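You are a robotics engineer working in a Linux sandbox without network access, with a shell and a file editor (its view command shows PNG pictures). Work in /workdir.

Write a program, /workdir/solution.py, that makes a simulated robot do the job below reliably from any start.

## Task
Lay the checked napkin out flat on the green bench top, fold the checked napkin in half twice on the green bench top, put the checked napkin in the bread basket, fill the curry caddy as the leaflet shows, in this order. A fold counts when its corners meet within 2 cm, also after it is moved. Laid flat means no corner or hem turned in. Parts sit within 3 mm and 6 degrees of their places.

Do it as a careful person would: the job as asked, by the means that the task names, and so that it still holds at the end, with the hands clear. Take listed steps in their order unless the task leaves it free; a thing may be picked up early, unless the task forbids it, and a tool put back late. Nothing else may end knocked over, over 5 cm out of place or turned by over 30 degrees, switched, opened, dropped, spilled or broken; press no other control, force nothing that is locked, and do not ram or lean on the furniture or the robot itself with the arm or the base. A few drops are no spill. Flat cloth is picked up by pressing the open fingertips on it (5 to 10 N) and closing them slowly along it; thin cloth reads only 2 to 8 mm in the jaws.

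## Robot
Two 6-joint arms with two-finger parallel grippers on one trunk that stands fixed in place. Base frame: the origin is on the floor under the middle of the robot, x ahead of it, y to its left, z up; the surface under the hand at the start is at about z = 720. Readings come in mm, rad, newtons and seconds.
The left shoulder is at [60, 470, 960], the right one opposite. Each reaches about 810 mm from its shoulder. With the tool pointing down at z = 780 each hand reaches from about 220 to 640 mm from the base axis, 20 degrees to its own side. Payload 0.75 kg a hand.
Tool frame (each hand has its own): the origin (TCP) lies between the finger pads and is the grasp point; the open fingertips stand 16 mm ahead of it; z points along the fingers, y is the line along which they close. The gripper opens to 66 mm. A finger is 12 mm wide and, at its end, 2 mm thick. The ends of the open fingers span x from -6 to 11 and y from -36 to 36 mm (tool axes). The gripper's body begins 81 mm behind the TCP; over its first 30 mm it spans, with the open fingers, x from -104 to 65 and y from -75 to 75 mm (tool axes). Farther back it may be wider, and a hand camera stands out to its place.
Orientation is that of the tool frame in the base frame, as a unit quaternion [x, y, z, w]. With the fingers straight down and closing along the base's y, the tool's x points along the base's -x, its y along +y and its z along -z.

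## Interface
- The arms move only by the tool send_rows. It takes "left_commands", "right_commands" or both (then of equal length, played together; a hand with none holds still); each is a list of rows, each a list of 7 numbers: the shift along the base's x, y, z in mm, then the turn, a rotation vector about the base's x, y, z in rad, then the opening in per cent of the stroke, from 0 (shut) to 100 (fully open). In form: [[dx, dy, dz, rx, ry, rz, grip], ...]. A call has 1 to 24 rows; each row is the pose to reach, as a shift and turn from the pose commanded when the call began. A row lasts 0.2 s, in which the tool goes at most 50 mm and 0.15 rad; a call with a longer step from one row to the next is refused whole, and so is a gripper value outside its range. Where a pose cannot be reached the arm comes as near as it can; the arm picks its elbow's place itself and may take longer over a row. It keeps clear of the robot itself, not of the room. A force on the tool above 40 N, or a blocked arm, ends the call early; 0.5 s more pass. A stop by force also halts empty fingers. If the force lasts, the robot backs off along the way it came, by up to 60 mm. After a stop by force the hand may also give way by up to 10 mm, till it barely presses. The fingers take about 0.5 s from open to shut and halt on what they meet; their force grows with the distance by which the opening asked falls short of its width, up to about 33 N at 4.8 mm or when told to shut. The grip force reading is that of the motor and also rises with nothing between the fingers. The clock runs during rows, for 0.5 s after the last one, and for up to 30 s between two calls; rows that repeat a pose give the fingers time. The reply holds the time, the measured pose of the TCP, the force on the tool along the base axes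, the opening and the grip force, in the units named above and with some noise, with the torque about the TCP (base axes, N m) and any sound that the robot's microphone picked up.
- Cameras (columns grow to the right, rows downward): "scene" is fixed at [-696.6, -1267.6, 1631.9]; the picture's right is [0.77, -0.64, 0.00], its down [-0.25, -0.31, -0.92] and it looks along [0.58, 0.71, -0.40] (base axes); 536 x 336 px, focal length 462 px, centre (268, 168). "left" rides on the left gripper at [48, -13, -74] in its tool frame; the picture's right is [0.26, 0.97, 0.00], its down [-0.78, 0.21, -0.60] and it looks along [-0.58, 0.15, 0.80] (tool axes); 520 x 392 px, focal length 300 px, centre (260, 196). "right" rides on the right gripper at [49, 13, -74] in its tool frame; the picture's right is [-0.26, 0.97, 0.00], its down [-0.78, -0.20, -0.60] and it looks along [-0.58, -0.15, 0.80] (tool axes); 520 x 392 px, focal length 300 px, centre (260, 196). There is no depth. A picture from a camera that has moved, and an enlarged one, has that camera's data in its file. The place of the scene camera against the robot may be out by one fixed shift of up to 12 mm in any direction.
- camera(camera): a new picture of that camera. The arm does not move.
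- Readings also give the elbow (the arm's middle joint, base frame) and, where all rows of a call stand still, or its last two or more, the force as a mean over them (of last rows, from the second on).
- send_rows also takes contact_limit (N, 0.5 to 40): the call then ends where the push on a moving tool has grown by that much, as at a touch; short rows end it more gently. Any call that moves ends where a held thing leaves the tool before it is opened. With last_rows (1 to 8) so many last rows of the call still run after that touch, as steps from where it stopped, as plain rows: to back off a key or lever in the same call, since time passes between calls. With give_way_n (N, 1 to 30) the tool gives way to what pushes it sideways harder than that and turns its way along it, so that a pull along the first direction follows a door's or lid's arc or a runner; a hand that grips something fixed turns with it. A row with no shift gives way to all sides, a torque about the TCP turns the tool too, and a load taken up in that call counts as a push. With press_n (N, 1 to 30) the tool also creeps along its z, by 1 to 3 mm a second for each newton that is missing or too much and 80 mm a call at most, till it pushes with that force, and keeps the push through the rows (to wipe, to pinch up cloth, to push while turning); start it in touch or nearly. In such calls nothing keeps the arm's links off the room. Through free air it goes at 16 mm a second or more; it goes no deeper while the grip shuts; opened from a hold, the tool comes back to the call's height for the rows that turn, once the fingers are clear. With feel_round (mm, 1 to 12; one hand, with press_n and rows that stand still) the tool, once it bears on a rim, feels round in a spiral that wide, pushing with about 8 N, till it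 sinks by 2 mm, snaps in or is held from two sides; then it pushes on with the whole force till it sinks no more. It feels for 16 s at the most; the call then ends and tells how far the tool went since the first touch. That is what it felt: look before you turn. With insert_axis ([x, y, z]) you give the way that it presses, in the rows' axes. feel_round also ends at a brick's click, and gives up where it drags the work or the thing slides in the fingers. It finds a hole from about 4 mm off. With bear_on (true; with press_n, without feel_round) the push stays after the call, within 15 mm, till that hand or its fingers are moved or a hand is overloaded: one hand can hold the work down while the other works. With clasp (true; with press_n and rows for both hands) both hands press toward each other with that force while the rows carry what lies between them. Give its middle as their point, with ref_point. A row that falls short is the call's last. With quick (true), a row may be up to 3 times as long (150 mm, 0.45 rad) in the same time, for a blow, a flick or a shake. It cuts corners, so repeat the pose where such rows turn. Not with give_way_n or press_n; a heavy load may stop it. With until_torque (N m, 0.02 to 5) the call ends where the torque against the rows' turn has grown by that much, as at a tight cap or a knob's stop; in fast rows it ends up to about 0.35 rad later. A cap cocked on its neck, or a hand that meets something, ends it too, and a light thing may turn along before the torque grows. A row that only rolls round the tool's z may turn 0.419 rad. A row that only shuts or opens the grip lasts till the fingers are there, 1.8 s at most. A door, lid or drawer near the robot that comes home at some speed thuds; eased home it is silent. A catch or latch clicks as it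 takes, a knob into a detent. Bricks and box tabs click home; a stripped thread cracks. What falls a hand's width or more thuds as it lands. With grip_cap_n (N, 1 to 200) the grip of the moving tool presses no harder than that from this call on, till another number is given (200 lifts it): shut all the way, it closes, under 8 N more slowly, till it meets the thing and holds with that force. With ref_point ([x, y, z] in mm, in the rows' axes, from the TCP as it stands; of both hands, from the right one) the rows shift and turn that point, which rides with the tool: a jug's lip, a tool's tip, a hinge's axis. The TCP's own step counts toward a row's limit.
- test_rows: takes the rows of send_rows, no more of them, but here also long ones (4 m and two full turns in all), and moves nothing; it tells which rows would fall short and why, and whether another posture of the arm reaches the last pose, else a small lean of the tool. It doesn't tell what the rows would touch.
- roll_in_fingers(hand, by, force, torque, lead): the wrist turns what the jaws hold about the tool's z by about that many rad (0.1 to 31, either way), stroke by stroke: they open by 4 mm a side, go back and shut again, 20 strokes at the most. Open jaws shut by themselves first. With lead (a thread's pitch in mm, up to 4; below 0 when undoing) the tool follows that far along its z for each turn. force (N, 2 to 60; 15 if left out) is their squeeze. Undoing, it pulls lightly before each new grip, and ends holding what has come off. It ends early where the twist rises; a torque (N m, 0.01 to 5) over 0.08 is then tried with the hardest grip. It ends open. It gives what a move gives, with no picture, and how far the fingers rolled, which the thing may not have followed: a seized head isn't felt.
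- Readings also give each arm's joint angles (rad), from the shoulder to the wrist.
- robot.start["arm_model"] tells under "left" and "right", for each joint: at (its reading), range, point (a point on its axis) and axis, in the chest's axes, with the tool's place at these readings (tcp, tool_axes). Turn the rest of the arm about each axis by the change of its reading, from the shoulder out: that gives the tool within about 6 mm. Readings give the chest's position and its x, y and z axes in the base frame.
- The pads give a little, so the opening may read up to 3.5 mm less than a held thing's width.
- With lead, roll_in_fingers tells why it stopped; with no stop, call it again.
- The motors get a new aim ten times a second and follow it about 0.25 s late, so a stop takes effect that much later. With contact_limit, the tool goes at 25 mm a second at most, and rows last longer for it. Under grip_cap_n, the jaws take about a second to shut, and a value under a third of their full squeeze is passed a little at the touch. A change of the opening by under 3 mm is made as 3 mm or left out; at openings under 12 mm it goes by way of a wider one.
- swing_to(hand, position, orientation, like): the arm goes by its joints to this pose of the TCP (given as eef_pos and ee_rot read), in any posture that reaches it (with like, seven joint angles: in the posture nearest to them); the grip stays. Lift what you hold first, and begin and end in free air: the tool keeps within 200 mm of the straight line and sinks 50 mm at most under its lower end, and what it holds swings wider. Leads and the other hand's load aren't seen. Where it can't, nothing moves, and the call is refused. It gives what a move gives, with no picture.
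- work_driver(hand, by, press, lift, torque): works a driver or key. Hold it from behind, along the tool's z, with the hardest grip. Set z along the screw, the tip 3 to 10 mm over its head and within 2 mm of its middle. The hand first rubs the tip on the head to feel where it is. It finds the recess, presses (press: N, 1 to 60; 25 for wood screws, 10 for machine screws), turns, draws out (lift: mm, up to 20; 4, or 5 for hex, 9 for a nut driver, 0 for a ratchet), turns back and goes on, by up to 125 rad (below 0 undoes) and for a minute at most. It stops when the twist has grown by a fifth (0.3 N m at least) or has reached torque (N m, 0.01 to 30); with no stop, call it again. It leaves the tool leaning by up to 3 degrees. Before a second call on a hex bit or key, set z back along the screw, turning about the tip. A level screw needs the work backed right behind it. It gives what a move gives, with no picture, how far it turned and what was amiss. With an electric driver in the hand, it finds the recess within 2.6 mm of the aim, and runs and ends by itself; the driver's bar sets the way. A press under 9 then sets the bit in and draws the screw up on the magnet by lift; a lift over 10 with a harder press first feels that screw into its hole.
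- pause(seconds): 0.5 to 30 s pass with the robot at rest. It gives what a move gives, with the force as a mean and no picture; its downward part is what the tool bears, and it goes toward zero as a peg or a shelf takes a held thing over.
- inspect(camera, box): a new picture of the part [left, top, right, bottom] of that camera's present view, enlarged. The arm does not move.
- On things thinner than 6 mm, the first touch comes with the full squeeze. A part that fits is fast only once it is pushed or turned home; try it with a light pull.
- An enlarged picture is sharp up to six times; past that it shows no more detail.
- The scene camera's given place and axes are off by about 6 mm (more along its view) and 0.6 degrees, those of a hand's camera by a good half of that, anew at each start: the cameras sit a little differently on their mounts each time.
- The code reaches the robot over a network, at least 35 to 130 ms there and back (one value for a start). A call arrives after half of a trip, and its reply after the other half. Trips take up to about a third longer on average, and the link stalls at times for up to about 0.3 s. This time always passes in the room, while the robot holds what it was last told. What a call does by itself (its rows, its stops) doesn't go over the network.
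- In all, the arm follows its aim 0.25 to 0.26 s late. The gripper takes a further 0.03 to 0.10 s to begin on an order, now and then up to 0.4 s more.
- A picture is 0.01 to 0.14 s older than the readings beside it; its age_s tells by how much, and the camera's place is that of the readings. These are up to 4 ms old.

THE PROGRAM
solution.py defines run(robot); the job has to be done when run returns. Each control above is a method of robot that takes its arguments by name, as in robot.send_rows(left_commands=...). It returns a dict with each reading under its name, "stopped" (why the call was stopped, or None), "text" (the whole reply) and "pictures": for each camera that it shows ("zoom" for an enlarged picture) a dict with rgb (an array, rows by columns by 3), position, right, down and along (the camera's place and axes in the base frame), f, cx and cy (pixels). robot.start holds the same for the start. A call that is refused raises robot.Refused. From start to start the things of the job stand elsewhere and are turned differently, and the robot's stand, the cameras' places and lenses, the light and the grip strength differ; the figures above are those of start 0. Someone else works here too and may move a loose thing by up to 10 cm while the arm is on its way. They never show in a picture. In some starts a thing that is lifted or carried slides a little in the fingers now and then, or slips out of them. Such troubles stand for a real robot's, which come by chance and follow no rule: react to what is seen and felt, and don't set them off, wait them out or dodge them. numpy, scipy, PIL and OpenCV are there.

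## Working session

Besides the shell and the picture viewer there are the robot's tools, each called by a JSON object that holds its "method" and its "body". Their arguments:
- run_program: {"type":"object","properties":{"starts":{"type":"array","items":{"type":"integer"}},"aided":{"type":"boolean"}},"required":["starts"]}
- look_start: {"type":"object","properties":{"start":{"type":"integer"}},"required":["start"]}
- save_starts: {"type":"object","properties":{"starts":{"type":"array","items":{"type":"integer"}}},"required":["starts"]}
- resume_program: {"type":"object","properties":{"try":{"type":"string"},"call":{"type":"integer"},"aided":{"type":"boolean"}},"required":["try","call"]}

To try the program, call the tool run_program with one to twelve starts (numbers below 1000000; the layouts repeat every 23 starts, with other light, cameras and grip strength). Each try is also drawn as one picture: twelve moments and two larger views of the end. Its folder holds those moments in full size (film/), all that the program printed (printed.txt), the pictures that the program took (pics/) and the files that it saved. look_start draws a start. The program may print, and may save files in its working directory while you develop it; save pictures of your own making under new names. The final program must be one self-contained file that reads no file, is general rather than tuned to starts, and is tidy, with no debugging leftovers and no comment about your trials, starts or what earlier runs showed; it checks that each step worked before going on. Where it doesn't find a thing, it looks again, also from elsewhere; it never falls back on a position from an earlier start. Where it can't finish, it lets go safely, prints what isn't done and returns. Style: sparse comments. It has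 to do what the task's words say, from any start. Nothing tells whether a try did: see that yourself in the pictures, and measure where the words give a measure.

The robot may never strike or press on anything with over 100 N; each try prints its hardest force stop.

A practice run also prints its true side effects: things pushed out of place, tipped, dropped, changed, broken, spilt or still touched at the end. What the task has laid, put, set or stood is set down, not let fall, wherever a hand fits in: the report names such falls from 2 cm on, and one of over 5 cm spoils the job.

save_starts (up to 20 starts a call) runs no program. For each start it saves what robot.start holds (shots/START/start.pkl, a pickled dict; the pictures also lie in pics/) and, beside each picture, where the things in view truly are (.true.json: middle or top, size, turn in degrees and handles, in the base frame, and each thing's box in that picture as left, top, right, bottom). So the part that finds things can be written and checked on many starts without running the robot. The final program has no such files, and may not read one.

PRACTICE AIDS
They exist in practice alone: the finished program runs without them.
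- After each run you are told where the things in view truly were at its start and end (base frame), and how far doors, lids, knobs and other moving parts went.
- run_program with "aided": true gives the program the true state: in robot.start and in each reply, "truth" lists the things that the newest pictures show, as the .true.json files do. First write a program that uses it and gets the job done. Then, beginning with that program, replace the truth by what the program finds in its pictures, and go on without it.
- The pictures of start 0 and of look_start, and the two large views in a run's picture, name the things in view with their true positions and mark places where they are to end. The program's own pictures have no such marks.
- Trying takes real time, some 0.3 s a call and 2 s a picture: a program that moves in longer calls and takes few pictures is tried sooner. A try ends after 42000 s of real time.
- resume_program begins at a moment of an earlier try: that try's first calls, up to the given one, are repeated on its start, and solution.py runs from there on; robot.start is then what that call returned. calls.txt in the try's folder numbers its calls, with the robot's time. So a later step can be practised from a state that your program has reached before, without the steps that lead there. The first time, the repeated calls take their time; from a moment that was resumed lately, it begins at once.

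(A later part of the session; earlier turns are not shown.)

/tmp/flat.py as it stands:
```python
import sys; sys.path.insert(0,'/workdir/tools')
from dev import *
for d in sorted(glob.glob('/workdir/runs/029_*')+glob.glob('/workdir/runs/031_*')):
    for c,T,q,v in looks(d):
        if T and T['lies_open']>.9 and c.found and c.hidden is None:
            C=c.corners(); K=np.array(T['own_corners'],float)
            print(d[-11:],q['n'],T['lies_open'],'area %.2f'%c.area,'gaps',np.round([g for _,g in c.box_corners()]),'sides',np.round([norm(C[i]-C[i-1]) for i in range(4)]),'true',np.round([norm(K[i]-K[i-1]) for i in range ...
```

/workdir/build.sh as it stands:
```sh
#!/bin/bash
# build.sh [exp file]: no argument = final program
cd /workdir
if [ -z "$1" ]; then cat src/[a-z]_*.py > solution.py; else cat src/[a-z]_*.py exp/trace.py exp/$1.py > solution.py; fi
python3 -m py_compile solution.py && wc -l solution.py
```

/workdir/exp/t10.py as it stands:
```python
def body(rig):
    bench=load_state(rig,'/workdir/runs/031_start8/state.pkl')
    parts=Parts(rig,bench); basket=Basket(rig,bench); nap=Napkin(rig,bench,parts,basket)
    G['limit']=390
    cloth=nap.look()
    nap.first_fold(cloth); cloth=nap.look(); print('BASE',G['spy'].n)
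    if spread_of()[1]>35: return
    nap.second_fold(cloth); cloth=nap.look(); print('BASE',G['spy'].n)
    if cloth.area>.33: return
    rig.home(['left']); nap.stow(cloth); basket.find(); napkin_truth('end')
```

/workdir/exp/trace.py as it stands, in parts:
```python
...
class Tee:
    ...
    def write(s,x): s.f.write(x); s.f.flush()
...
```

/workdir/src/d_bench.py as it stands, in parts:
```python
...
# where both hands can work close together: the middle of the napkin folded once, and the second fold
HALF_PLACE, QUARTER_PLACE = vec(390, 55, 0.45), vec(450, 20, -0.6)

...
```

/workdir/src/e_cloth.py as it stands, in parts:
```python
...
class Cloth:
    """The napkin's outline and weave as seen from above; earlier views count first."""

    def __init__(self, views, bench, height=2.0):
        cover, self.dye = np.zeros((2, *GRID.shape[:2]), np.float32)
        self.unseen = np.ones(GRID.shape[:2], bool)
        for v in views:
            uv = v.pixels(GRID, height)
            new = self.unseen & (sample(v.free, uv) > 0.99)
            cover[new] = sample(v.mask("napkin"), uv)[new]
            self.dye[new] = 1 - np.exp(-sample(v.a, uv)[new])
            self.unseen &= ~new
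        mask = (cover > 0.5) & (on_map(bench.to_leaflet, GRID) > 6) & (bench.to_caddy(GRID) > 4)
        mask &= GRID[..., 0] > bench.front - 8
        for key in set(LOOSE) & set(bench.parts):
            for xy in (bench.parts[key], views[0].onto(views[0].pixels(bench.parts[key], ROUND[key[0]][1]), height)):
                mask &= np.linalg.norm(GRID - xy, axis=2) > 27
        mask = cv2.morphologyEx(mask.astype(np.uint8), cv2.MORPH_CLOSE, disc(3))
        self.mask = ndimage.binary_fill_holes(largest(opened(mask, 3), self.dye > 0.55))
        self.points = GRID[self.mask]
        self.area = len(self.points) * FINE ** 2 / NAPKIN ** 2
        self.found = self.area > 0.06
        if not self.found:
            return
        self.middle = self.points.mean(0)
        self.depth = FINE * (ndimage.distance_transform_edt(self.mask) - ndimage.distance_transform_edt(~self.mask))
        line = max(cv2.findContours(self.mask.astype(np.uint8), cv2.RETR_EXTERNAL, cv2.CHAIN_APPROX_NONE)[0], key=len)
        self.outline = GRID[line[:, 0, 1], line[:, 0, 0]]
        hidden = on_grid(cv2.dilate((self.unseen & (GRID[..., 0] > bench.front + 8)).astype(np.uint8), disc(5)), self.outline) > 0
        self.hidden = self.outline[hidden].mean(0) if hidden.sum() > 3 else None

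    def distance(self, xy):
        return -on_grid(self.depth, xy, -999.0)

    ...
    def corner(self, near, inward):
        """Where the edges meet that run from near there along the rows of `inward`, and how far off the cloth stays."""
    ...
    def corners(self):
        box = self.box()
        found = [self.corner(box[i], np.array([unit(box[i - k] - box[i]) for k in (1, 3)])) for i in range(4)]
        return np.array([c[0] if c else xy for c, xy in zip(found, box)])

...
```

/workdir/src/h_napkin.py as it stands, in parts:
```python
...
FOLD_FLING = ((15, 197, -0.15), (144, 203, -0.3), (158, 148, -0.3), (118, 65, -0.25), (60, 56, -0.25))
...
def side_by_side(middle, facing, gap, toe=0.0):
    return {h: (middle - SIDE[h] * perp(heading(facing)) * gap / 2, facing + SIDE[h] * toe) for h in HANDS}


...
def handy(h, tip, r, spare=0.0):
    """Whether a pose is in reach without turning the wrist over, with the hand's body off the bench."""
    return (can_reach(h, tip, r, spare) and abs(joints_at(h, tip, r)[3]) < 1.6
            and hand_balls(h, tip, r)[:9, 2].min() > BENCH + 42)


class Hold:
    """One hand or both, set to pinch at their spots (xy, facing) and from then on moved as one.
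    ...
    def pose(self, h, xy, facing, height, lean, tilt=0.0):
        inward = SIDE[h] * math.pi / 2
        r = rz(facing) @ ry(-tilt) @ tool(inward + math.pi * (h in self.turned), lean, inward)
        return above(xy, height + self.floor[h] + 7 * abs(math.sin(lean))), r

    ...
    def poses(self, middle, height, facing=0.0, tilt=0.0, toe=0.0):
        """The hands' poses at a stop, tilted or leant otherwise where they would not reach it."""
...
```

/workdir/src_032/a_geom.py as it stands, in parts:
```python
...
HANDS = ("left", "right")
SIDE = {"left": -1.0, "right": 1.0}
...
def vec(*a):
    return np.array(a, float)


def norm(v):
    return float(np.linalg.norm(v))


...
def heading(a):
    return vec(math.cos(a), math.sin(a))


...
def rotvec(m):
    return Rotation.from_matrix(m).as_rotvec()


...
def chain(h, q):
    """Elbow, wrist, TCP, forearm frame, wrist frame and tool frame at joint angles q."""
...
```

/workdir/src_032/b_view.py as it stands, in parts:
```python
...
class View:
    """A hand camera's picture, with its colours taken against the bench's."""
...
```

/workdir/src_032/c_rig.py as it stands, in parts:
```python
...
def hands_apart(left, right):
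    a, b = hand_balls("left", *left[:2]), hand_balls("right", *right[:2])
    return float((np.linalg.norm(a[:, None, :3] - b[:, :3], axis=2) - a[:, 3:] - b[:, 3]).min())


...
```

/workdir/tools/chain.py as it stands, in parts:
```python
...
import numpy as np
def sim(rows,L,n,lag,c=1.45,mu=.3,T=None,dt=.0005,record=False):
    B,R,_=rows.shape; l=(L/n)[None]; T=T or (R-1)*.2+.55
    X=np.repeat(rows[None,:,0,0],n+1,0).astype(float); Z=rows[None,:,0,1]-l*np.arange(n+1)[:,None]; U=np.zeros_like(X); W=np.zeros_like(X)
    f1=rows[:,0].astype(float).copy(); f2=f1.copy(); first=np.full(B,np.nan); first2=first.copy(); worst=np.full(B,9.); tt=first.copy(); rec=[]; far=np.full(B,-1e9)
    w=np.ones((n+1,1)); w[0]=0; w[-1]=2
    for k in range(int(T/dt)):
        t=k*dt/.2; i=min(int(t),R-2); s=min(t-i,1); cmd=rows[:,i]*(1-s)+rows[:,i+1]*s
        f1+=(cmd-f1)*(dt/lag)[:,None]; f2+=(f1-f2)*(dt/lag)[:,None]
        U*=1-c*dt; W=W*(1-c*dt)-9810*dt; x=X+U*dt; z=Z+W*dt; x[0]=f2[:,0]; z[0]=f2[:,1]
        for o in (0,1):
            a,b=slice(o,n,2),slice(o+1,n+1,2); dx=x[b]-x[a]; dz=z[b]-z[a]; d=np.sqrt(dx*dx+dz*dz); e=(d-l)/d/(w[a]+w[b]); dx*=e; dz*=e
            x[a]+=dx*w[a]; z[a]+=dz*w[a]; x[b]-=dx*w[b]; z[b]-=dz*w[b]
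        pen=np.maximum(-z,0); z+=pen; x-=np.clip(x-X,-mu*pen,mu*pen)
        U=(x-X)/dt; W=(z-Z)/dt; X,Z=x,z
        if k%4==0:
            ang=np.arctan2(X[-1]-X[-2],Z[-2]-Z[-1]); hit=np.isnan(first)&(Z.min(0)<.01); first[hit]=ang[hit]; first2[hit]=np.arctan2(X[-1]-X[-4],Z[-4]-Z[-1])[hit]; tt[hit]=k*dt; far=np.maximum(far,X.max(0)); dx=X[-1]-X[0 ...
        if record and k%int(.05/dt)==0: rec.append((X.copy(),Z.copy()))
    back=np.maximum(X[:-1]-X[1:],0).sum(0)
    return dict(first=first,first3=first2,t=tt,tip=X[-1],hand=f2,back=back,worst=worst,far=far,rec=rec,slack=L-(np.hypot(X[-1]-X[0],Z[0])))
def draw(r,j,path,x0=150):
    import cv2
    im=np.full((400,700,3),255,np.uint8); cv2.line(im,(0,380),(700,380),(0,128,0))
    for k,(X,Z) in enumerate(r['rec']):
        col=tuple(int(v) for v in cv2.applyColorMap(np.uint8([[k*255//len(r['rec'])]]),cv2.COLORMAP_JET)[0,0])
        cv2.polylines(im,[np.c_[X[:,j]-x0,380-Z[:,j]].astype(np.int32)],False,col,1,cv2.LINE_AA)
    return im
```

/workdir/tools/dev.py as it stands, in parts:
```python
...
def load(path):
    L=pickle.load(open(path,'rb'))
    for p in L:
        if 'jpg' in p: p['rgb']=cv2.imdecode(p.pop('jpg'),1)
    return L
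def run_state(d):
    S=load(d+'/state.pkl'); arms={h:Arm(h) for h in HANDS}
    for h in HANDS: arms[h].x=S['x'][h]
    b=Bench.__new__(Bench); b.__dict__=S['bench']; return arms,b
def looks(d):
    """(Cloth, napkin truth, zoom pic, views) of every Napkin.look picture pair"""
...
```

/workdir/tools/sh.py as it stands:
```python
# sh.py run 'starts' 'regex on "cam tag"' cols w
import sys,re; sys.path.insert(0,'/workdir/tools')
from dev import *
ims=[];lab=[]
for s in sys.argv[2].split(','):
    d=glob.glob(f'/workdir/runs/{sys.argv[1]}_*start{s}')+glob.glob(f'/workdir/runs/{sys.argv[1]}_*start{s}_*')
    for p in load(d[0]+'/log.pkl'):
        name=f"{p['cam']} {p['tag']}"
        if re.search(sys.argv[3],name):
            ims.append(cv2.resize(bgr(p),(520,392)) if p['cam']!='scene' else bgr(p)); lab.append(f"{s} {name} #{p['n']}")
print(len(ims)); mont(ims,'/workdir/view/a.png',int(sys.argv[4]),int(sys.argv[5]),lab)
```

```bash
cd /workdir && sed -i "s/if spread_of()\[1\]>35: return/if spread_of()[1]>35 and 'mock' not in os.getcwd(): return/" exp/t10.py && ./build.sh t10 && FLAT=1 python3 tools/mock.py 8 2>&1 | cut -c1-250 | head -30; cut -c1-220 /tmp/mock_start8/log.txt | grep -v NAP | sed -n '/BASE/,$p'
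sed -i "s/'gaps',np.round(\[g for _,g in c.box_corners()\])/'bite %.1f'%c.bite()/" /tmp/flat.py; python3 /tmp/flat.py | cut -c1-140
cat > /tmp/chk.py <<'E'
import sys; sys.path.insert(0,'/workdir/tools')
from dev import *
# tilt/lean deviations and hand clearance along the second fold
for c,f in (((390,55),.45),((380,45),.4),((400,65),.35)):
    facing=f-math.pi/2; H=Hold(None,side_by_side(vec(*c),facing,100),['left']); print(H.leans); start=vec(*c)
    end,turn=QUARTER_PLACE[:2],QUARTER_PLACE[2]
    stops=[(start,110,facing),(start,180,facing)]+[(start+(end-start)*t,190,facing+(turn-facing)*t) for t in (.25,.5,.75)]+[(end-heading(turn)*d,z,turn,t) for d,z,t in FOLD_FLING+((45,42,-.3),(20,26,-.35),(0,12,-.4),(-12,36,-.3),(0,105,0))]
    for s in stops:
        P=H.poses(*s); sp=side_by_side(s[0],s[2],100)
        print(s[0].round(),s[1],[round(norm(rotvec(P[h][1]@H.pose(h,*sp[h],s[1],H.leans[h],(*s,0)[3])[1].T)),2) for h in HANDS],[bool(handy(h,*P[h])) for h in HANDS],round(hands_apart(*P.values())))
E
python3 /tmp/chk.py
```

```text
1829 solution.py
mock time 90.00000000000001
BASE 41
   weave_shift #44-44 t=47 (_ [435.   76.7] -1.12) -> [-14.6  -9.9]
   weave_shift #45-45 t=47 (_ [345.   33.2] -1.12) -> [-12.7  -2.5]
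    touch l [410.5  74.5   5.5] F[0 0 0] o60.0 r [331.2  12.3   1.1] F[0 0 0] o60.0
     spots {left:([435.   76.7] -1.12) right:([345.   33.2] -1.12)} leans {left:0.40 right:0.35} floor {left:1.77 right:-2.33}
    up l [418.7  65.4  70.1] F[0 0 0] o2.0 r [339.4  27.6  68.8] F[0 0 0] o2.0
    flung l [428.1  95.2  60.7] F[0 0 0] o2.0 r [372.2  12.4  56. ] F[0 0 0] o2.0
 second_fold #41-62 t=65 (Cloth(0.49)) -> None
 look #62-66 t=67 () -> Cloth(0.25)
     seen [[284, 33], [421, -62], [516, 76], [378, 170]] box [166.9 166.9] lengths [166.9 166.9 166.9 166.9] bite 4.5 D [164, 165, 165, 165, 233, 233]
BASE 66
    touch r [440.1  12.4  -0.9] F[0 0 0] o60.0
     spots {right:([454.1  17.2] -0.60)} leans {right:0.25} floor {right:-3.51}
    up r [424.8  41.5  68.5] F[0 0 0] o2.0
 stow #67-77 t=88 (Cloth(0.25)) -> None
 find #77-79 t=90 () -> [ 388.7 -247.6    0. ]
END t=90 real 5
029_start13 175 0.97 area 1.02 bite 8.7 sides [334. 340. 336. 330.] true [329. 336. 328. 322.] top 14.0 True
029_start16 224 0.91 area 0.94 bite 14.6 sides [340. 302. 335. 330.] true [329. 259. 328. 330.] top 20.0 False
029_start17 147 0.93 area 0.97 bite 44.3 sides [323. 334. 335. 328.] true [327. 277. 275. 301.] top 14.0 False
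029_start17 172 0.95 area 0.98 bite 37.3 sides [326. 340. 329. 338.] true [332. 281. 281. 320.] top 14.0 False
029_start17 246 0.96 area 1.00 bite 36.3 sides [334. 340. 332. 336.] true [336. 279. 289. 331.] top 13.0 False
029_start18 170 0.96 area 0.99 bite 16.3 sides [327. 336. 332. 338.] true [321. 312. 313. 324.] top 13.0 False
029_start18 244 0.97 area 1.00 bite 10.0 sides [338. 335. 339. 328.] true [324. 332. 326. 322.] top 11.0 True
029_start19 90 0.93 area 0.96 bite 15.8 sides [331. 331. 334. 325.] true [313. 316. 328. 325.] top 21.0 False
029_start20 214 0.92 area 0.95 bite 11.7 sides [326. 326. 322. 328.] true [302. 315. 320. 301.] top 16.0 False
029_start21 210 0.93 area 0.96 bite 10.7 sides [334. 340. 305. 335.] true [264. 329. 330. 328.] top 18.0 False
029_start22 127 0.97 area 1.00 bite 10.0 sides [333. 338. 328. 340.] true [329. 331. 323. 335.] top 11.0 True
/031_start0 231 0.92 area 0.95 bite 24.8 sides [327. 315. 333. 330.] true [300. 303. 315. 266.] top 17.0 False
/031_start0 288 0.95 area 0.97 bite 22.1 sides [324. 334. 326. 337.] true [305. 310. 315. 298.] top 13.0 False
/031_start1 228 0.92 area 0.94 bite 26.0 sides [332. 330. 338. 330.] true [310. 316. 324. 330.] top 26.0 False
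/031_start1 256 0.95 area 0.98 bite 31.1 sides [334. 340. 334. 336.] true [298. 324. 316. 303.] top 22.0 False
031_start10 155 0.96 area 0.98 bite 44.9 sides [322. 340. 339. 331.] true [268. 332. 331. 283.] top 20.0 False
031_start13 272 0.99 area 1.03 bite 8.5 sides [336. 339. 338. 339.] true [330. 328. 333. 331.] top 10.0 True
/031_start2 224 0.99 area 1.00 bite 19.3 sides [334. 330. 338. 338.] true [334. 326. 329. 326.] top 17.0 False
/031_start3 160 0.92 area 0.94 bite 22.2 sides [336. 321. 331. 325.] true [321. 312. 296. 315.] top 20.0 False
/031_start3 188 0.98 area 1.00 bite 10.1 sides [336. 336. 330. 333.] true [334. 320. 322. 330.] top 10.0 True
/031_start5 252 0.94 area 0.97 bite 36.3 sides [311. 337. 338. 320.] true [331. 275. 249. 327.] top 19.0 False
/031_start6 173 1.0 area 1.03 bite 10.1 sides [340. 339. 342. 336.] true [337. 334. 327. 334.] top 10.0 True
/031_start7 169 0.92 area 0.95 bite 24.4 sides [331. 336. 319. 341.] true [329. 290. 306. 330.] top 28.0 False
/031_start8 126 0.99 area 1.01 bite 7.3 sides [340. 335. 334. 337.] true [335. 333. 325. 334.] top 8.0 True
/031_start9 171 0.95 area 0.97 bite 28.5 sides [330. 332. 330. 329.] true [330. 291. 302. 313.] top 18.0 False
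/031_start9 199 0.94 area 0.97 bite 20.8 sides [331. 332. 331. 323.] true [318. 330. 310. 327.] top 17.0 False
/031_start9 226 0.93 area 0.96 bite 24.4 sides [329. 333. 330. 336.] true [312. 325. 333. 326.] top 20.0 False
/031_start9 254 0.94 area 0.97 bite 17.7 sides [336. 338. 326. 328.] true [332. 323. 320. 332.] top 17.0 False
{'left': np.float64(0.3999999999999999), 'right': np.float64(0.3499999999999999)}
[390.  55.] 110 [0.0, 0.0] [True, True] 24
[390.  55.] 180 [0.0, 0.0] [True, True] 24
[405.  46.] 190 [0.0, 0.0] [True, True] 24
[420.  38.] 190 [0.0, 0.0] [True, True] 24
[435.  29.] 190 [0.0, 0.0] [True, True] 24
[438.  28.] 197 [0.1, 0.0] [True, True] 24
[331. 101.] 203 [0.0, 0.0] [True, True] 24
[320. 109.] 148 [0.0, 0.0] [True, True] 24
[353.  87.] 65 [0.0, 0.0] [True, True] 24
[400.  54.] 56 [0.0, 0.0] [True, True] 24
[413.  45.] 42 [0.05, 0.0] [True, True] 23
[433.  31.] 26 [0.25, 0.0] [True, True] 24
[450.  20.] 12 [0.4, 0.0] [True, True] 23
[460.  13.] 36 [0.3, 0.0] [True, True] 23
[450.  20.] 105 [0.0, 0.0] [True, True] 24
{'left': np.float64(0.3499999999999999), 'right': np.float64(0.3999999999999999)}
[380.  45.] 110 [0.0, 0.0] [True, True] 24
[380.  45.] 180 [0.0, 0.0] [True, True] 24
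[398.  39.] 190 [0.05, 0.0] [True, True] 24
[415.  32.] 190 [0.05, 0.0] [True, True] 24
[432.  26.] 190 [0.05, 0.0] [True, True] 24
[438.  28.] 197 [0.1, 0.0] [True, True] 25
[331. 101.] 203 [0.0, 0.0] [True, True] 24
[320. 109.] 148 [0.0, 0.0] [True, True] 24
[353.  87.] 65 [0.0, 0.0] [True, True] 24
[400.  54.] 56 [0.0, 0.0] [True, True] 24
[413.  45.] 42 [0.05, 0.0] [True, True] 24
[433.  31.] 26 [0.25, 0.0] [True, True] 25
[450.  20.] 12 [0.4, 0.0] [True, True] 24
[460.  13.] 36 [0.3, 0.0] [True, True] 24
[450.  20.] 105 [0.0, 0.0] [True, True] 24
{'left': np.float64(0.29999999999999993), 'right': np.float64(0.44999999999999984)}
[400.  65.] 110 [0.0, 0.0] [True, True] 25
[400.  65.] 180 [0.0, 0.0] [True, True] 25
[412.  54.] 190 [0.05, 0.0] [True, True] 25
[425.  42.] 190 [0.05, 0.0] [True, True] 25
[438.  31.] 190 [0.05, 0.0] [True, True] 25
[438.  28.] 197 [0.1, 0.0] [True, True] 26
[331. 101.] 203 [0.0, 0.0] [True, True] 25
[320. 109.] 148 [0.0, 0.0] [True, True] 25
[353.  87.] 65 [0.0, 0.0] [True, True] 25
[400.  54.] 56 [0.0, 0.0] [True, True] 25
[413.  45.] 42 [0.05, 0.0] [True, True] 25
[433.  31.] 26 [0.25, 0.0] [True, True] 26
[450.  20.] 12 [0.4, 0.0] [True, True] 24
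[460.  13.] 36 [0.3, 0.0] [True, True] 25
[450.  20.] 105 [0.0, 0.0] [True, True] 25
```

```bash
cd /workdir && sed -i 's/vec(450, 20, -0.6)/vec(420, 35, -0.6)/' src/d_bench.py && python3 /tmp/chk.py | head -16 | tail -11; cat > /tmp/v.py <<'E'
import sys; sys.path.insert(0,'/workdir/tools')
from dev import *
for c,T,q,v in looks('/workdir/runs/031_start2'):
    if q['n']==224:
        C=c.corners(); P=np.linspace(C,np.roll(C,1,0),40).reshape(-1,2); d=c.distance(P); print(P[d.argmax()],C,run_state('/workdir/runs/031_start2')[1].parts)
E
python3 /tmp/v.py; ./build.sh t10 && FLAT=1 python3 tools/mock.py 8 2>&1 | cut -c1-250 | head
```

```text
[412.  40.] 190 [0.0, 0.0] [True, True] 24
[408.  43.] 197 [0.0, 0.0] [True, True] 24
[301. 116.] 203 [0.0, 0.0] [True, True] 24
[290. 124.] 148 [0.0, 0.0] [True, True] 24
[323. 102.] 65 [0.0, 0.0] [True, True] 24
[370.  69.] 56 [0.0, 0.0] [True, True] 24
[383.  60.] 42 [0.0, 0.0] [True, True] 24
[403.  46.] 26 [0.05, 0.0] [True, True] 23
[420.  35.] 12 [0.25, 0.0] [True, True] 24
[430.  28.] 36 [0.15, 0.0] [True, True] 25
[420.  35.] 105 [0.0, 0.0] [True, True] 24
[571.72 -15.67] [[ 241. -139.]
 [ 571. -137.]
 [ 573.  201.]
 [ 235.  195.]] {('lid', 'green'): array([245.02, 465.04]), ('lid', 'red'): array([264.64, 353.94]), ('lid', 'yellow'): array([542.34, 352.99]), ('pot', 'green'): array([331.06, 497.36]), ('pot', 'red'): array([417.9 , 294.77]), ('pot', 'yellow'): array([267.46, 585.49]), ('ring', 'green'): array([584.6 , 510.11]), ('ring', 'red'): array([513.16, 512.08]), ('ring', 'yellow'): array([441.44, 513.66])}
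1829 solution.py
mock time 90.00000000000001
```

{"method": "resume_program", "body": {"try": "031_start8", "call": 126, "aided": true}}

```text
start 8: the program ran to its end; ended at 315 s after 101 calls; force stops 0; side effects: none; picture: runs/033_start8/film.png
truly, at the start (base frame, mm): checked napkin middle [462.0, 57.0, 739.0], its own corners [[354.0, 78.0, 721.0], [396.0, -33.0, 725.0], [544.0, -14.0, 721.0], [531.0, 199.0, 721.0]], 28% lying open; green bench top top [590.0, 63.0, 720.0], turned -90.0 degrees; roti basket top [385.0, -232.0, 724.0], turned -89.0 degrees; curry caddy middle [571.0, 323.0, 732.0], turned 23.0 degrees; yellow dhal pot middle [394.0, 492.0, 741.0], turned 61.0 degrees; red curry pot middle [409.0, 266.0, 741.0], turned -93.0 degrees; red pot lid middle [306.0, 451.0, 732.0], turned 118.0 degrees; green chutney pot middle [590.0, 476.0, 741.0], turned -163.0 degrees; green pot lid middle [320.0, 309.0, 732.0], turned 76.0 degrees; bread basket middle [385.0, -232.0, 737.0], turned -89.0 degrees
truly, at the end (base frame, mm): checked napkin middle [413.0, 14.0, 722.0], its own corners [[256.0, -139.0, 721.0], [504.0, -159.0, 721.0], [526.0, 175.0, 721.0], [258.0, 182.0, 721.0]], 86% lying open; green bench top top [590.0, 63.0, 720.0], turned -90.0 degrees; roti basket top [385.0, -306.0, 724.0], turned -91.0 degrees; curry caddy middle [571.0, 323.0, 732.0], turned 23.0 degrees; yellow dhal pot middle [394.0, 492.0, 741.0], turned 61.0 degrees; yellow pot lid middle [477.0, 385.0, 732.0], turned -75.0 degrees; red curry pot middle [404.0, 343.0, 741.0], turned -83.0 degrees; red pot lid middle [306.0, 451.0, 732.0], turned 118.0 degrees; green chutney pot middle [590.0, 476.0, 741.0], turned -163.0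 degrees; green pot lid middle [320.0, 309.0, 732.0], turned 76.0 degrees; bread basket middle [385.0, -306.0, 737.0], turned -91.0 degrees
```

```bash
cd /workdir; cut -c1-230 runs/033_start8/log.txt; python3 tools/sh.py 033 8 'near_corners' 4 380
```

```text
 look #0-6 t=175 () -> Cloth(1.01)
NAP look #6 [[241, -148, 2], [574, -148, 4], [579, 177, 1], [245, 187, 1]] 0.99 top 8.0 sides [333, 325, 334, 335] diag 468 469
     seen [[244, -149], [581, -152], [583, 183], [245, 191]] box [338.2 340.7] lengths [334.2 336.5 338.3 340.3] bite 8.6 D [325, 333, 334, 335, 468, 469]
   weave_shift #10-10 t=181 (_ [286.8 155.9] -0.01) -> [-0.9 -0.7]
   weave_shift #11-11 t=181 (_ [ 284.8 -114.1] -0.01) -> [-2.4 -5.6]
    touch l [285.7 151.6   2.6] F[ 2.1 -1.2 10. ] o60.2 r [ 283.8 -115.8    1.4] F[ 2.1  4.2 10.5] o60.1
     spots {left:([286.8 155.9] -0.01) right:([ 284.8 -114.1] -0.01)} leans {left:-0.00 right:-0.00} floor {left:1.64 right:0.22}
    up l [281.8 153.   40.7] F[ 0.6 -1.7 -1.8] o1.8 r [ 281.6 -119.1   36.9] F[ 0.5  1.  -2.4] o2.1
NAP up #18 [[275, -148, 46], [538, -157, 4], [552, 175, 1], [261, 178, 26]] 0.84 top 66.0 sides [266, 332, 292, 326] diag 427 435
     gap 267
NAP hang #22 [[413, -146, 339], [421, -161, 70], [425, 171, 44], [403, 182, 317]] 0.08 top 361.0 sides [269, 333, 274, 328] diag 433 423
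    flung l [412.3 153.6  72.2] F[ 0.3 -1.5  1.9] o1.8 r [ 408.7 -118.3   71.9] F[1.3 2.1 1.5] o2.1
NAP flung #26 [[406, -149, 74], [240, -151, -64], [241, 181, -67], [402, 179, 49]] 0.54 top 97.0 sides [215, 332, 198, 328] diag 394 384
   near_corners #27-29 t=214 ([280.  20.] 0.00) -> (([287. 183.] 7.14) ([ 295. -145.] 5.92))
    nc l [461.  157.4 103.8] F[-6.9  4.2  0.6] o1.8 r [ 463.2 -111.2  107.8] F[-7.3 -4.9  0.8] o2.1
NAP nc #29 [[469, -141, 111], [293, -154, 1], [280, 180, 1], [447, 187, 89]] 0.57 top 134.0 sides [207, 334, 188, 329] diag 388 384
  lay_lower_half #18-29 t=214 (_) -> ([291.  19.] 0.02)
   near_corners #30-32 t=217 ([291.  19.] 0.02) -> None
    nc l [341.3 155.6   8.6] F[ 3.9 -3.5 -2.7] o1.8 r [ 346.6 -114.9    8.5] F[ 5.2  3.9 -2.4] o2.1
NAP nc #32 [[343, -146, 13], [282, -153, 1], [269, 180, 1], [315, 182, 3]] 0.52 top 32.0 sides [62, 333, 46, 329] diag 334 336
  lay_upper_half #29-32 t=217 (_ [291.  19.] 0.02) -> None
     gap 265
NAP hang #35 [[414, -147, 337], [449, -152, 70], [437, 166, 44], [404, 181, 315]] 0.1 top 361.0 sides [269, 319, 273, 328] diag 429 415
    flung l [411.7 154.   67. ] F[-0.1  0.9  1.5] o1.8 r [ 412.  -116.1   70.4] F[0.4 0.1 1.7] o2.1
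NAP flung #39 [[409, -147, 72], [257, -154, -59], [260, 178, -63], [404, 180, 43]] 0.55 top 95.0 sides [200, 332, 178, 328] diag 382 378
   near_corners #40-42 t=231 ([280.  20.] 0.00) -> (([283. 187.] 5.75) ([ 287. -145.] 5.75))
    nc l [459.7 152.9 109.6] F[-6.7  4.7  0.5] o1.8 r [ 459.9 -109.6  105. ] F[-6.1 -3.9  0.3] o2.1
NAP nc #42 [[465, -139, 108], [283, -150, 1], [278, 185, 1], [448, 184, 94]] 0.56 top 131.0 sides [211, 335, 193, 323] diag 389 383
  lay_lower_half #32-42 t=231 (_) -> ([285.  21.] 0.01)
   near_corners #43-45 t=235 ([285.  21.] 0.01) -> None
    nc l [336.3 155.8   8.4] F[ 4.9 -3.8 -1.3] o1.8 r [ 337.4 -112.3    9.2] F[ 3.6  2.8 -2.8] o2.1
NAP nc #45 [[334, -143, 13], [273, -149, 1], [268, 184, 1], [310, 182, 2]] 0.51 top 32.0 sides [62, 333, 42, 326] diag 333 333
  lay_upper_half #42-45 t=235 (_ [285.  21.] 0.01) -> None
     gap 262
NAP hang #48 [[414, -145, 336], [409, -156, 69], [419, 168, 43], [405, 181, 314]] 0.09 top 360.0 sides [267, 325, 271, 326] diag 428 416
    flung l [407.9 153.4  72.3] F[ 1.1 -0.2  1.1] o1.8 r [ 410.3 -111.4   69.5] F[1.1 0.2 2.2] o2.1
NAP flung #52 [[407, -142, 72], [256, -148, -61], [239, 184, -71], [401, 180, 49]] 0.55 top 94.0 sides [201, 332, 201, 322] diag 393 375
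   near_corners #53-55 t=249 ([280.  20.] 0.00) -> (([285. 185.] 7.14) ([ 287. -147.] 5.92))
    nc l [463.4 150.1 102.9] F[-7.2  4.4  0.2] o1.8 r [ 462.  -111.7  104.5] F[-6.7 -5.7  0.8] o2.1
NAP nc #55 [[468, -141, 108], [284, -151, 1], [280, 184, 1], [454, 181, 85]] 0.57 top 130.0 sides [213, 335, 193, 323] diag 390 382
  lay_lower_half #45-55 t=249 (_) -> ([286.  19.] 0.01)
   near_corners #56-58 t=253 ([286.  19.] 0.01) -> None
    nc l [337.6 151.5   8.9] F[ 4.3 -3.6 -2.6] o1.8 r [ 338.7 -113.9    8.1] F[ 5.2  3.  -2.8] o2.1
NAP nc #58 [[335, -144, 12], [276, -149, 1], [275, 184, 1], [313, 179, 2]] 0.5 top 31.0 sides [60, 333, 38, 323] diag 333 330
  lay_upper_half #55-58 t=253 (_ [286.  19.] 0.01) -> None
   ! call 61 t=259.6 lay_lower_half.stretch ["stopped in row 5 (left hand): the force on the tool changed by as much as was asked; the commanded pose now lies on the row's line, as far along as the tool got"]
     gap 269
NAP hang #62 [[405, -146, 340], [418, -148, 71], [417, 169, 46], [396, 184, 316]] 0.08 top 364.0 sides [269, 317, 271, 330] diag 431 413
    flung l [409.3 153.8  71.3] F[ 0.7 -0.9  2.8] o1.8 r [ 412.  -116.2   68.5] F[0.5 1.8 0.7] o2.1
NAP flung #66 [[406, -146, 70], [241, -153, -65], [265, 178, -65], [403, 180, 47]] 0.55 top 93.0 sides [213, 331, 177, 326] diag 378 386
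   near_corners #67-69 t=269 ([280.  20.] 0.00) -> (([285. 187.] 5.75) ([ 287. -147.] 5.92))
    nc l [462.3 155.9 102.6] F[-6.3  4.5  0.4] o1.8 r [ 459.4 -113.3  105.8] F[-7.2 -4.4 -0.1] o2.1
NAP nc #69 [[464, -142, 111], [285, -150, 1], [279, 185, 1], [449, 185, 86]] 0.57 top 132.0 sides [210, 335, 190, 328] diag 391 382
  lay_lower_half #58-69 t=269 (_) -> ([286.  20.] 0.01)
   near_corners #70-72 t=273 ([286.  20.] 0.01) -> None
    nc l [338.  158.2  10.1] F[ 3.9 -4.4 -1.5] o1.8 r [ 338.9 -115.    10.3] F[ 3.9  4.  -1.5] o2.1
NAP nc #72 [[334, -145, 15], [269, -148, 1], [266, 185, 1], [312, 184, 3]] 0.52 top 33.0 sides [66, 333, 46, 329] diag 337 334
  lay_upper_half #69-72 t=273 (_ [286.  20.] 0.01) -> None
     gap 267
NAP hang #75 [[413, -146, 337], [423, -157, 68], [430, 172, 45], [405, 182, 316]] 0.08 top 360.0 sides [269, 329, 272, 328] diag 432 420
    flung l [412.  154.9  70.9] F[ 0.7 -0.8  0.8] o1.8 r [ 414.3 -116.3   66.7] F[-0.6  0.9  1.4] o2.1
NAP flung #79 [[409, -146, 68], [251, -150, -63], [239, 182, -69], [405, 180, 47]] 0.55 top 91.0 sides [205, 332, 202, 326] diag 394 380
   near_corners #80-82 t=287 ([280.  20.] 0.00) -> (([283. 183.] 5.75) ([ 289. -147.] 7.14))
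    nc l [458.2 154.3 105.3] F[-6.4  4.   0.3] o1.8 r [ 459.5 -112.6  109.1] F[-5.6 -3.8  0.4] o2.1
NAP nc #82 [[465, -142, 113], [288, -154, 1], [277, 180, 1], [446, 183, 89]] 0.57 top 135.0 sides [209, 334, 190, 326] diag 389 382
  lay_lower_half #72-82 t=287 (_) -> ([286.  18.] 0.02)
   near_corners #83-85 t=290 ([286.  18.] 0.02) -> None
    nc l [336.1 154.6   7.7] F[ 4.8 -3.4 -1.7] o1.8 r [ 338.7 -114.4    8.1] F[ 5.2  3.3 -3.6] o2.1
NAP nc #85 [[335, -144, 13], [275, -153, 1], [260, 179, 1], [310, 180, 2]] 0.51 top 31.0 sides [61, 332, 50, 325] diag 331 334
  lay_upper_half #82-85 t=290 (_ [286.  18.] 0.02) -> None
   ! call 88 t=296.4 spread.stretch ["stopped in row 4 (right hand): the force on the tool changed by as much as was asked; the commanded pose now lies on the row's line, as far along as the tool got"]
     gap 272
NAP hang #89 [[322, -147, 343], [335, -152, 74], [327, 168, 48], [316, 183, 319]] 0.07 top 366.0 sides [269, 321, 271, 330] diag 431 415
    flung l [419.8 156.2  63.5] F[ 0.1 -1.4  1.1] o1.8 r [ 422.6 -117.    64.5] F[0.6 1.4 1. ] o2.1
NAP flung #93 [[418, -146, 74], [590, -158, 1], [577, 176, 1], [394, 181, 50]] 0.64 top 90.0 sides [187, 334, 189, 328] diag 366 394
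    touch l [335.6 154.5   3.5] F[-1.   0.1 12.4] o1.8 r [ 332.3 -114.8    1.6] F[1.7 4.3 9. ] o2.1
  spread #85-97 t=310 (_ -1) -> None
 first_fold #6-97 t=310 (Cloth(1.01)) -> None
 look #97-101 t=314 () -> Cloth(0.89)
NAP look #101 [[256, -139, 1], [504, -159, 1], [526, 175, 1], [258, 182, 1]] 0.86 top 19.0 sides [248, 334, 268, 321] diag 414 420
     seen [[251, -141], [543, -164], [566, 177], [264, 193]] box [303.  341.7] lengths [293.1 303.  334.6 341.8] bite 17.6 D [248, 268, 321, 334, 414, 420]
BASE 101
END t=314 real 1612
20
```

View /workdir/view/a.png

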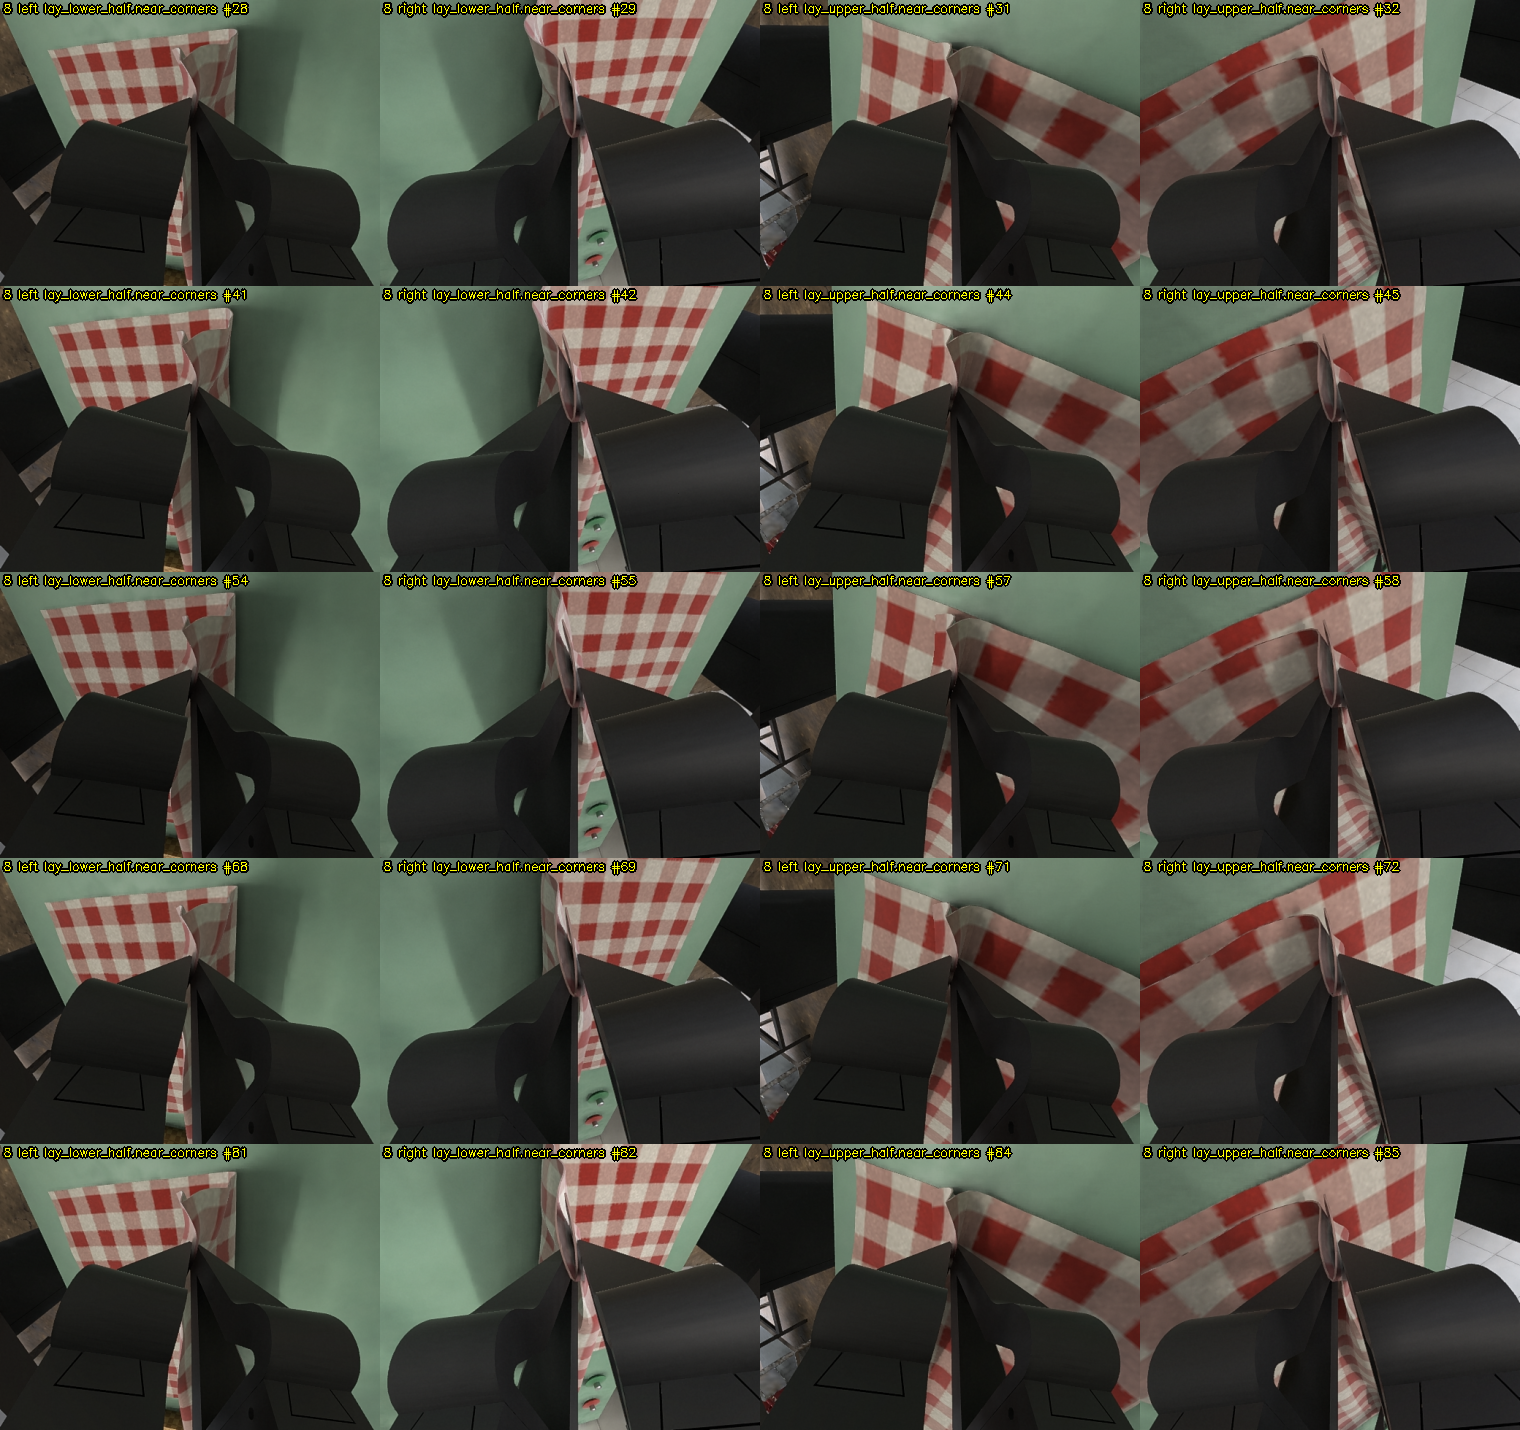

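```bash
cd /workdir && sed -i 's/self.found = self.area > 0.06/self.found = self.area > least/; s/def __init__(self, views, bench, height=2.0):/def __init__(self, views, bench, height=2.0, least=0.06):/' src/e_cloth.py && cat > /tmp/nc.py <<'E'
import sys; sys.path.insert(0,'/workdir/tools')
from dev import *
d='/workdir/runs/033_start8'; arms,b=run_state(d); L=load(d+'/log.pkl')
for p in L:
    if 'near_corners' in p['tag']:
        h=p['cam']; v=View(arms[h],p); c=Cloth([v],b,least=.005); xy=side_by_side(vec(286,19),0,330)[h][0]
        T=np.array([t['own_corners'] for t in p['truth'] if 'own_corners' in t][0]); T=T[np.argmin(np.linalg.norm(T[:,:2]-xy,axis=1))]
        print(p['tag'][:9],h,'%.3f'%c.area,c.corner(xy,np.array([[1,0],[0,SIDE[h]]])),T)
E
python3 /tmp/nc.py
python3 - <<'E'
s=open('/workdir/tools/chain.py').read()
s=s.replace("def sim(rows,L,n,lag,c=1.45,","def sim(rows,L,n,lag,c=1.45,kq=0.,")
s=s.replace("        U*=1-c*dt;","""        if np.any(kq):
            tx,tz=np.gradient(X,axis=0),np.gradient(Z,axis=0); d=np.sqrt(tx*tx+tz*tz)+1e-6; nx,nz=-tz/d,tx/d; vn=U*nx+W*nz; f=kq*1e-3*abs(vn)*vn*dt; U=U-f*nx; W=W-f*nz
        U*=1-c*dt;""")
open('/workdir/tools/chain.py','w').write(s)
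E
cat > /tmp/c.py <<'E'
import sys; sys.path.insert(0,'/workdir/tools')
from chain import *
import cv2,itertools
np.set_printoptions(precision=2,suppress=True,linewidth=200)
P=np.array([(335+d,z) for d,z in ((0,340),(118,330),(243,345),(243,280),(218,145),(128,78),(88,62))],float)
V=np.array(list(itertools.product((.08,.125),(0,4,8,16))))
r=sim(np.repeat(P[None],len(V),0),np.full(len(V),268.),13,V[:,0],c=np.where(V[:,1]>0,.3,1.45),kq=V[:,1],record=True)
print(V.T,r['first'],r['t'],r['tip'],r['far'],sep='\n')
cv2.imwrite('/workdir/view/a.png',np.vstack([np.hstack([draw(r,j,None,300)[:,:400] for j in range(k,k+4)]) for k in (0,4)]))
E
python3 /tmp/c.py
```

```text
lay_lower left 0.123 (array([287., 183.]), 7.141084671020508) [280. 180. 721.]
lay_lower right 0.215 (array([ 295., -145.]), 5.916162014007568) [ 293. -154.  721.]
lay_upper left 0.049 (array([275., 189.]), 9.539712905883789) [269. 180. 721.]
lay_upper right 0.056 (array([ 285., -157.]), 14.79866886138916) [ 282. -153.  721.]
lay_lower left 0.135 (array([283., 187.]), 5.749236583709717) [278. 185. 721.]
lay_lower right 0.237 (array([ 287., -145.]), 5.749236583709717) [ 283. -150.  721.]
lay_upper left 0.049 (array([273., 189.]), 7.141084671020508) [268. 184. 721.]
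lay_upper right 0.056 (array([ 275., -155.]), 16.583152770996094) [ 273. -149.  721.]
lay_lower left 0.139 (array([285., 185.]), 7.141084671020508) [280. 184. 721.]
lay_lower right 0.224 (array([ 287., -147.]), 5.916162014007568) [ 284. -151.  721.]
lay_upper left 0.049 (array([279., 185.]), 4.357388496398926) [275. 184. 721.]
lay_upper right 0.054 (array([ 279., -155.]), 14.79866886138916) [ 276. -149.  721.]
lay_lower left 0.129 (array([285., 187.]), 5.749236583709717) [279. 185. 721.]
lay_lower right 0.213 (array([ 287., -147.]), 5.916162014007568) [ 285. -150.  721.]
lay_upper left 0.050 (array([271., 191.]), 8.660163879394531) [266. 185. 721.]
lay_upper right 0.058 (array([ 273., -155.]), 15.843048095703125) [ 269. -148.  721.]
lay_lower left 0.126 (array([283., 183.]), 5.749236583709717) [277. 180. 721.]
lay_lower right 0.226 (array([ 289., -147.]), 7.141085147857666) [ 288. -154.  721.]
lay_upper left 0.051 (array([267., 187.]), 9.539712905883789) [310. 180. 722.]
lay_upper right 0.161 (array([ 275., -157.]), 17.521419525146484) [ 275. -153.  721.]
[[ 0.08  0.08  0.08  0.08  0.12  0.12  0.12  0.12]
 [ 0.    4.    8.   16.    0.    4.    8.   16.  ]]
[ 1.22  0.32 -0.3  -0.49  0.73  0.3  -0.15 -0.36]
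[0.85 0.78 0.75 0.76 0.87 0.83 0.81 0.82]
[660.86 656.53 576.88 497.04 658.85 620.24 611.64 499.9 ]
[721.92 696.52 642.   599.59 687.78 652.64 633.65 587.13]
```

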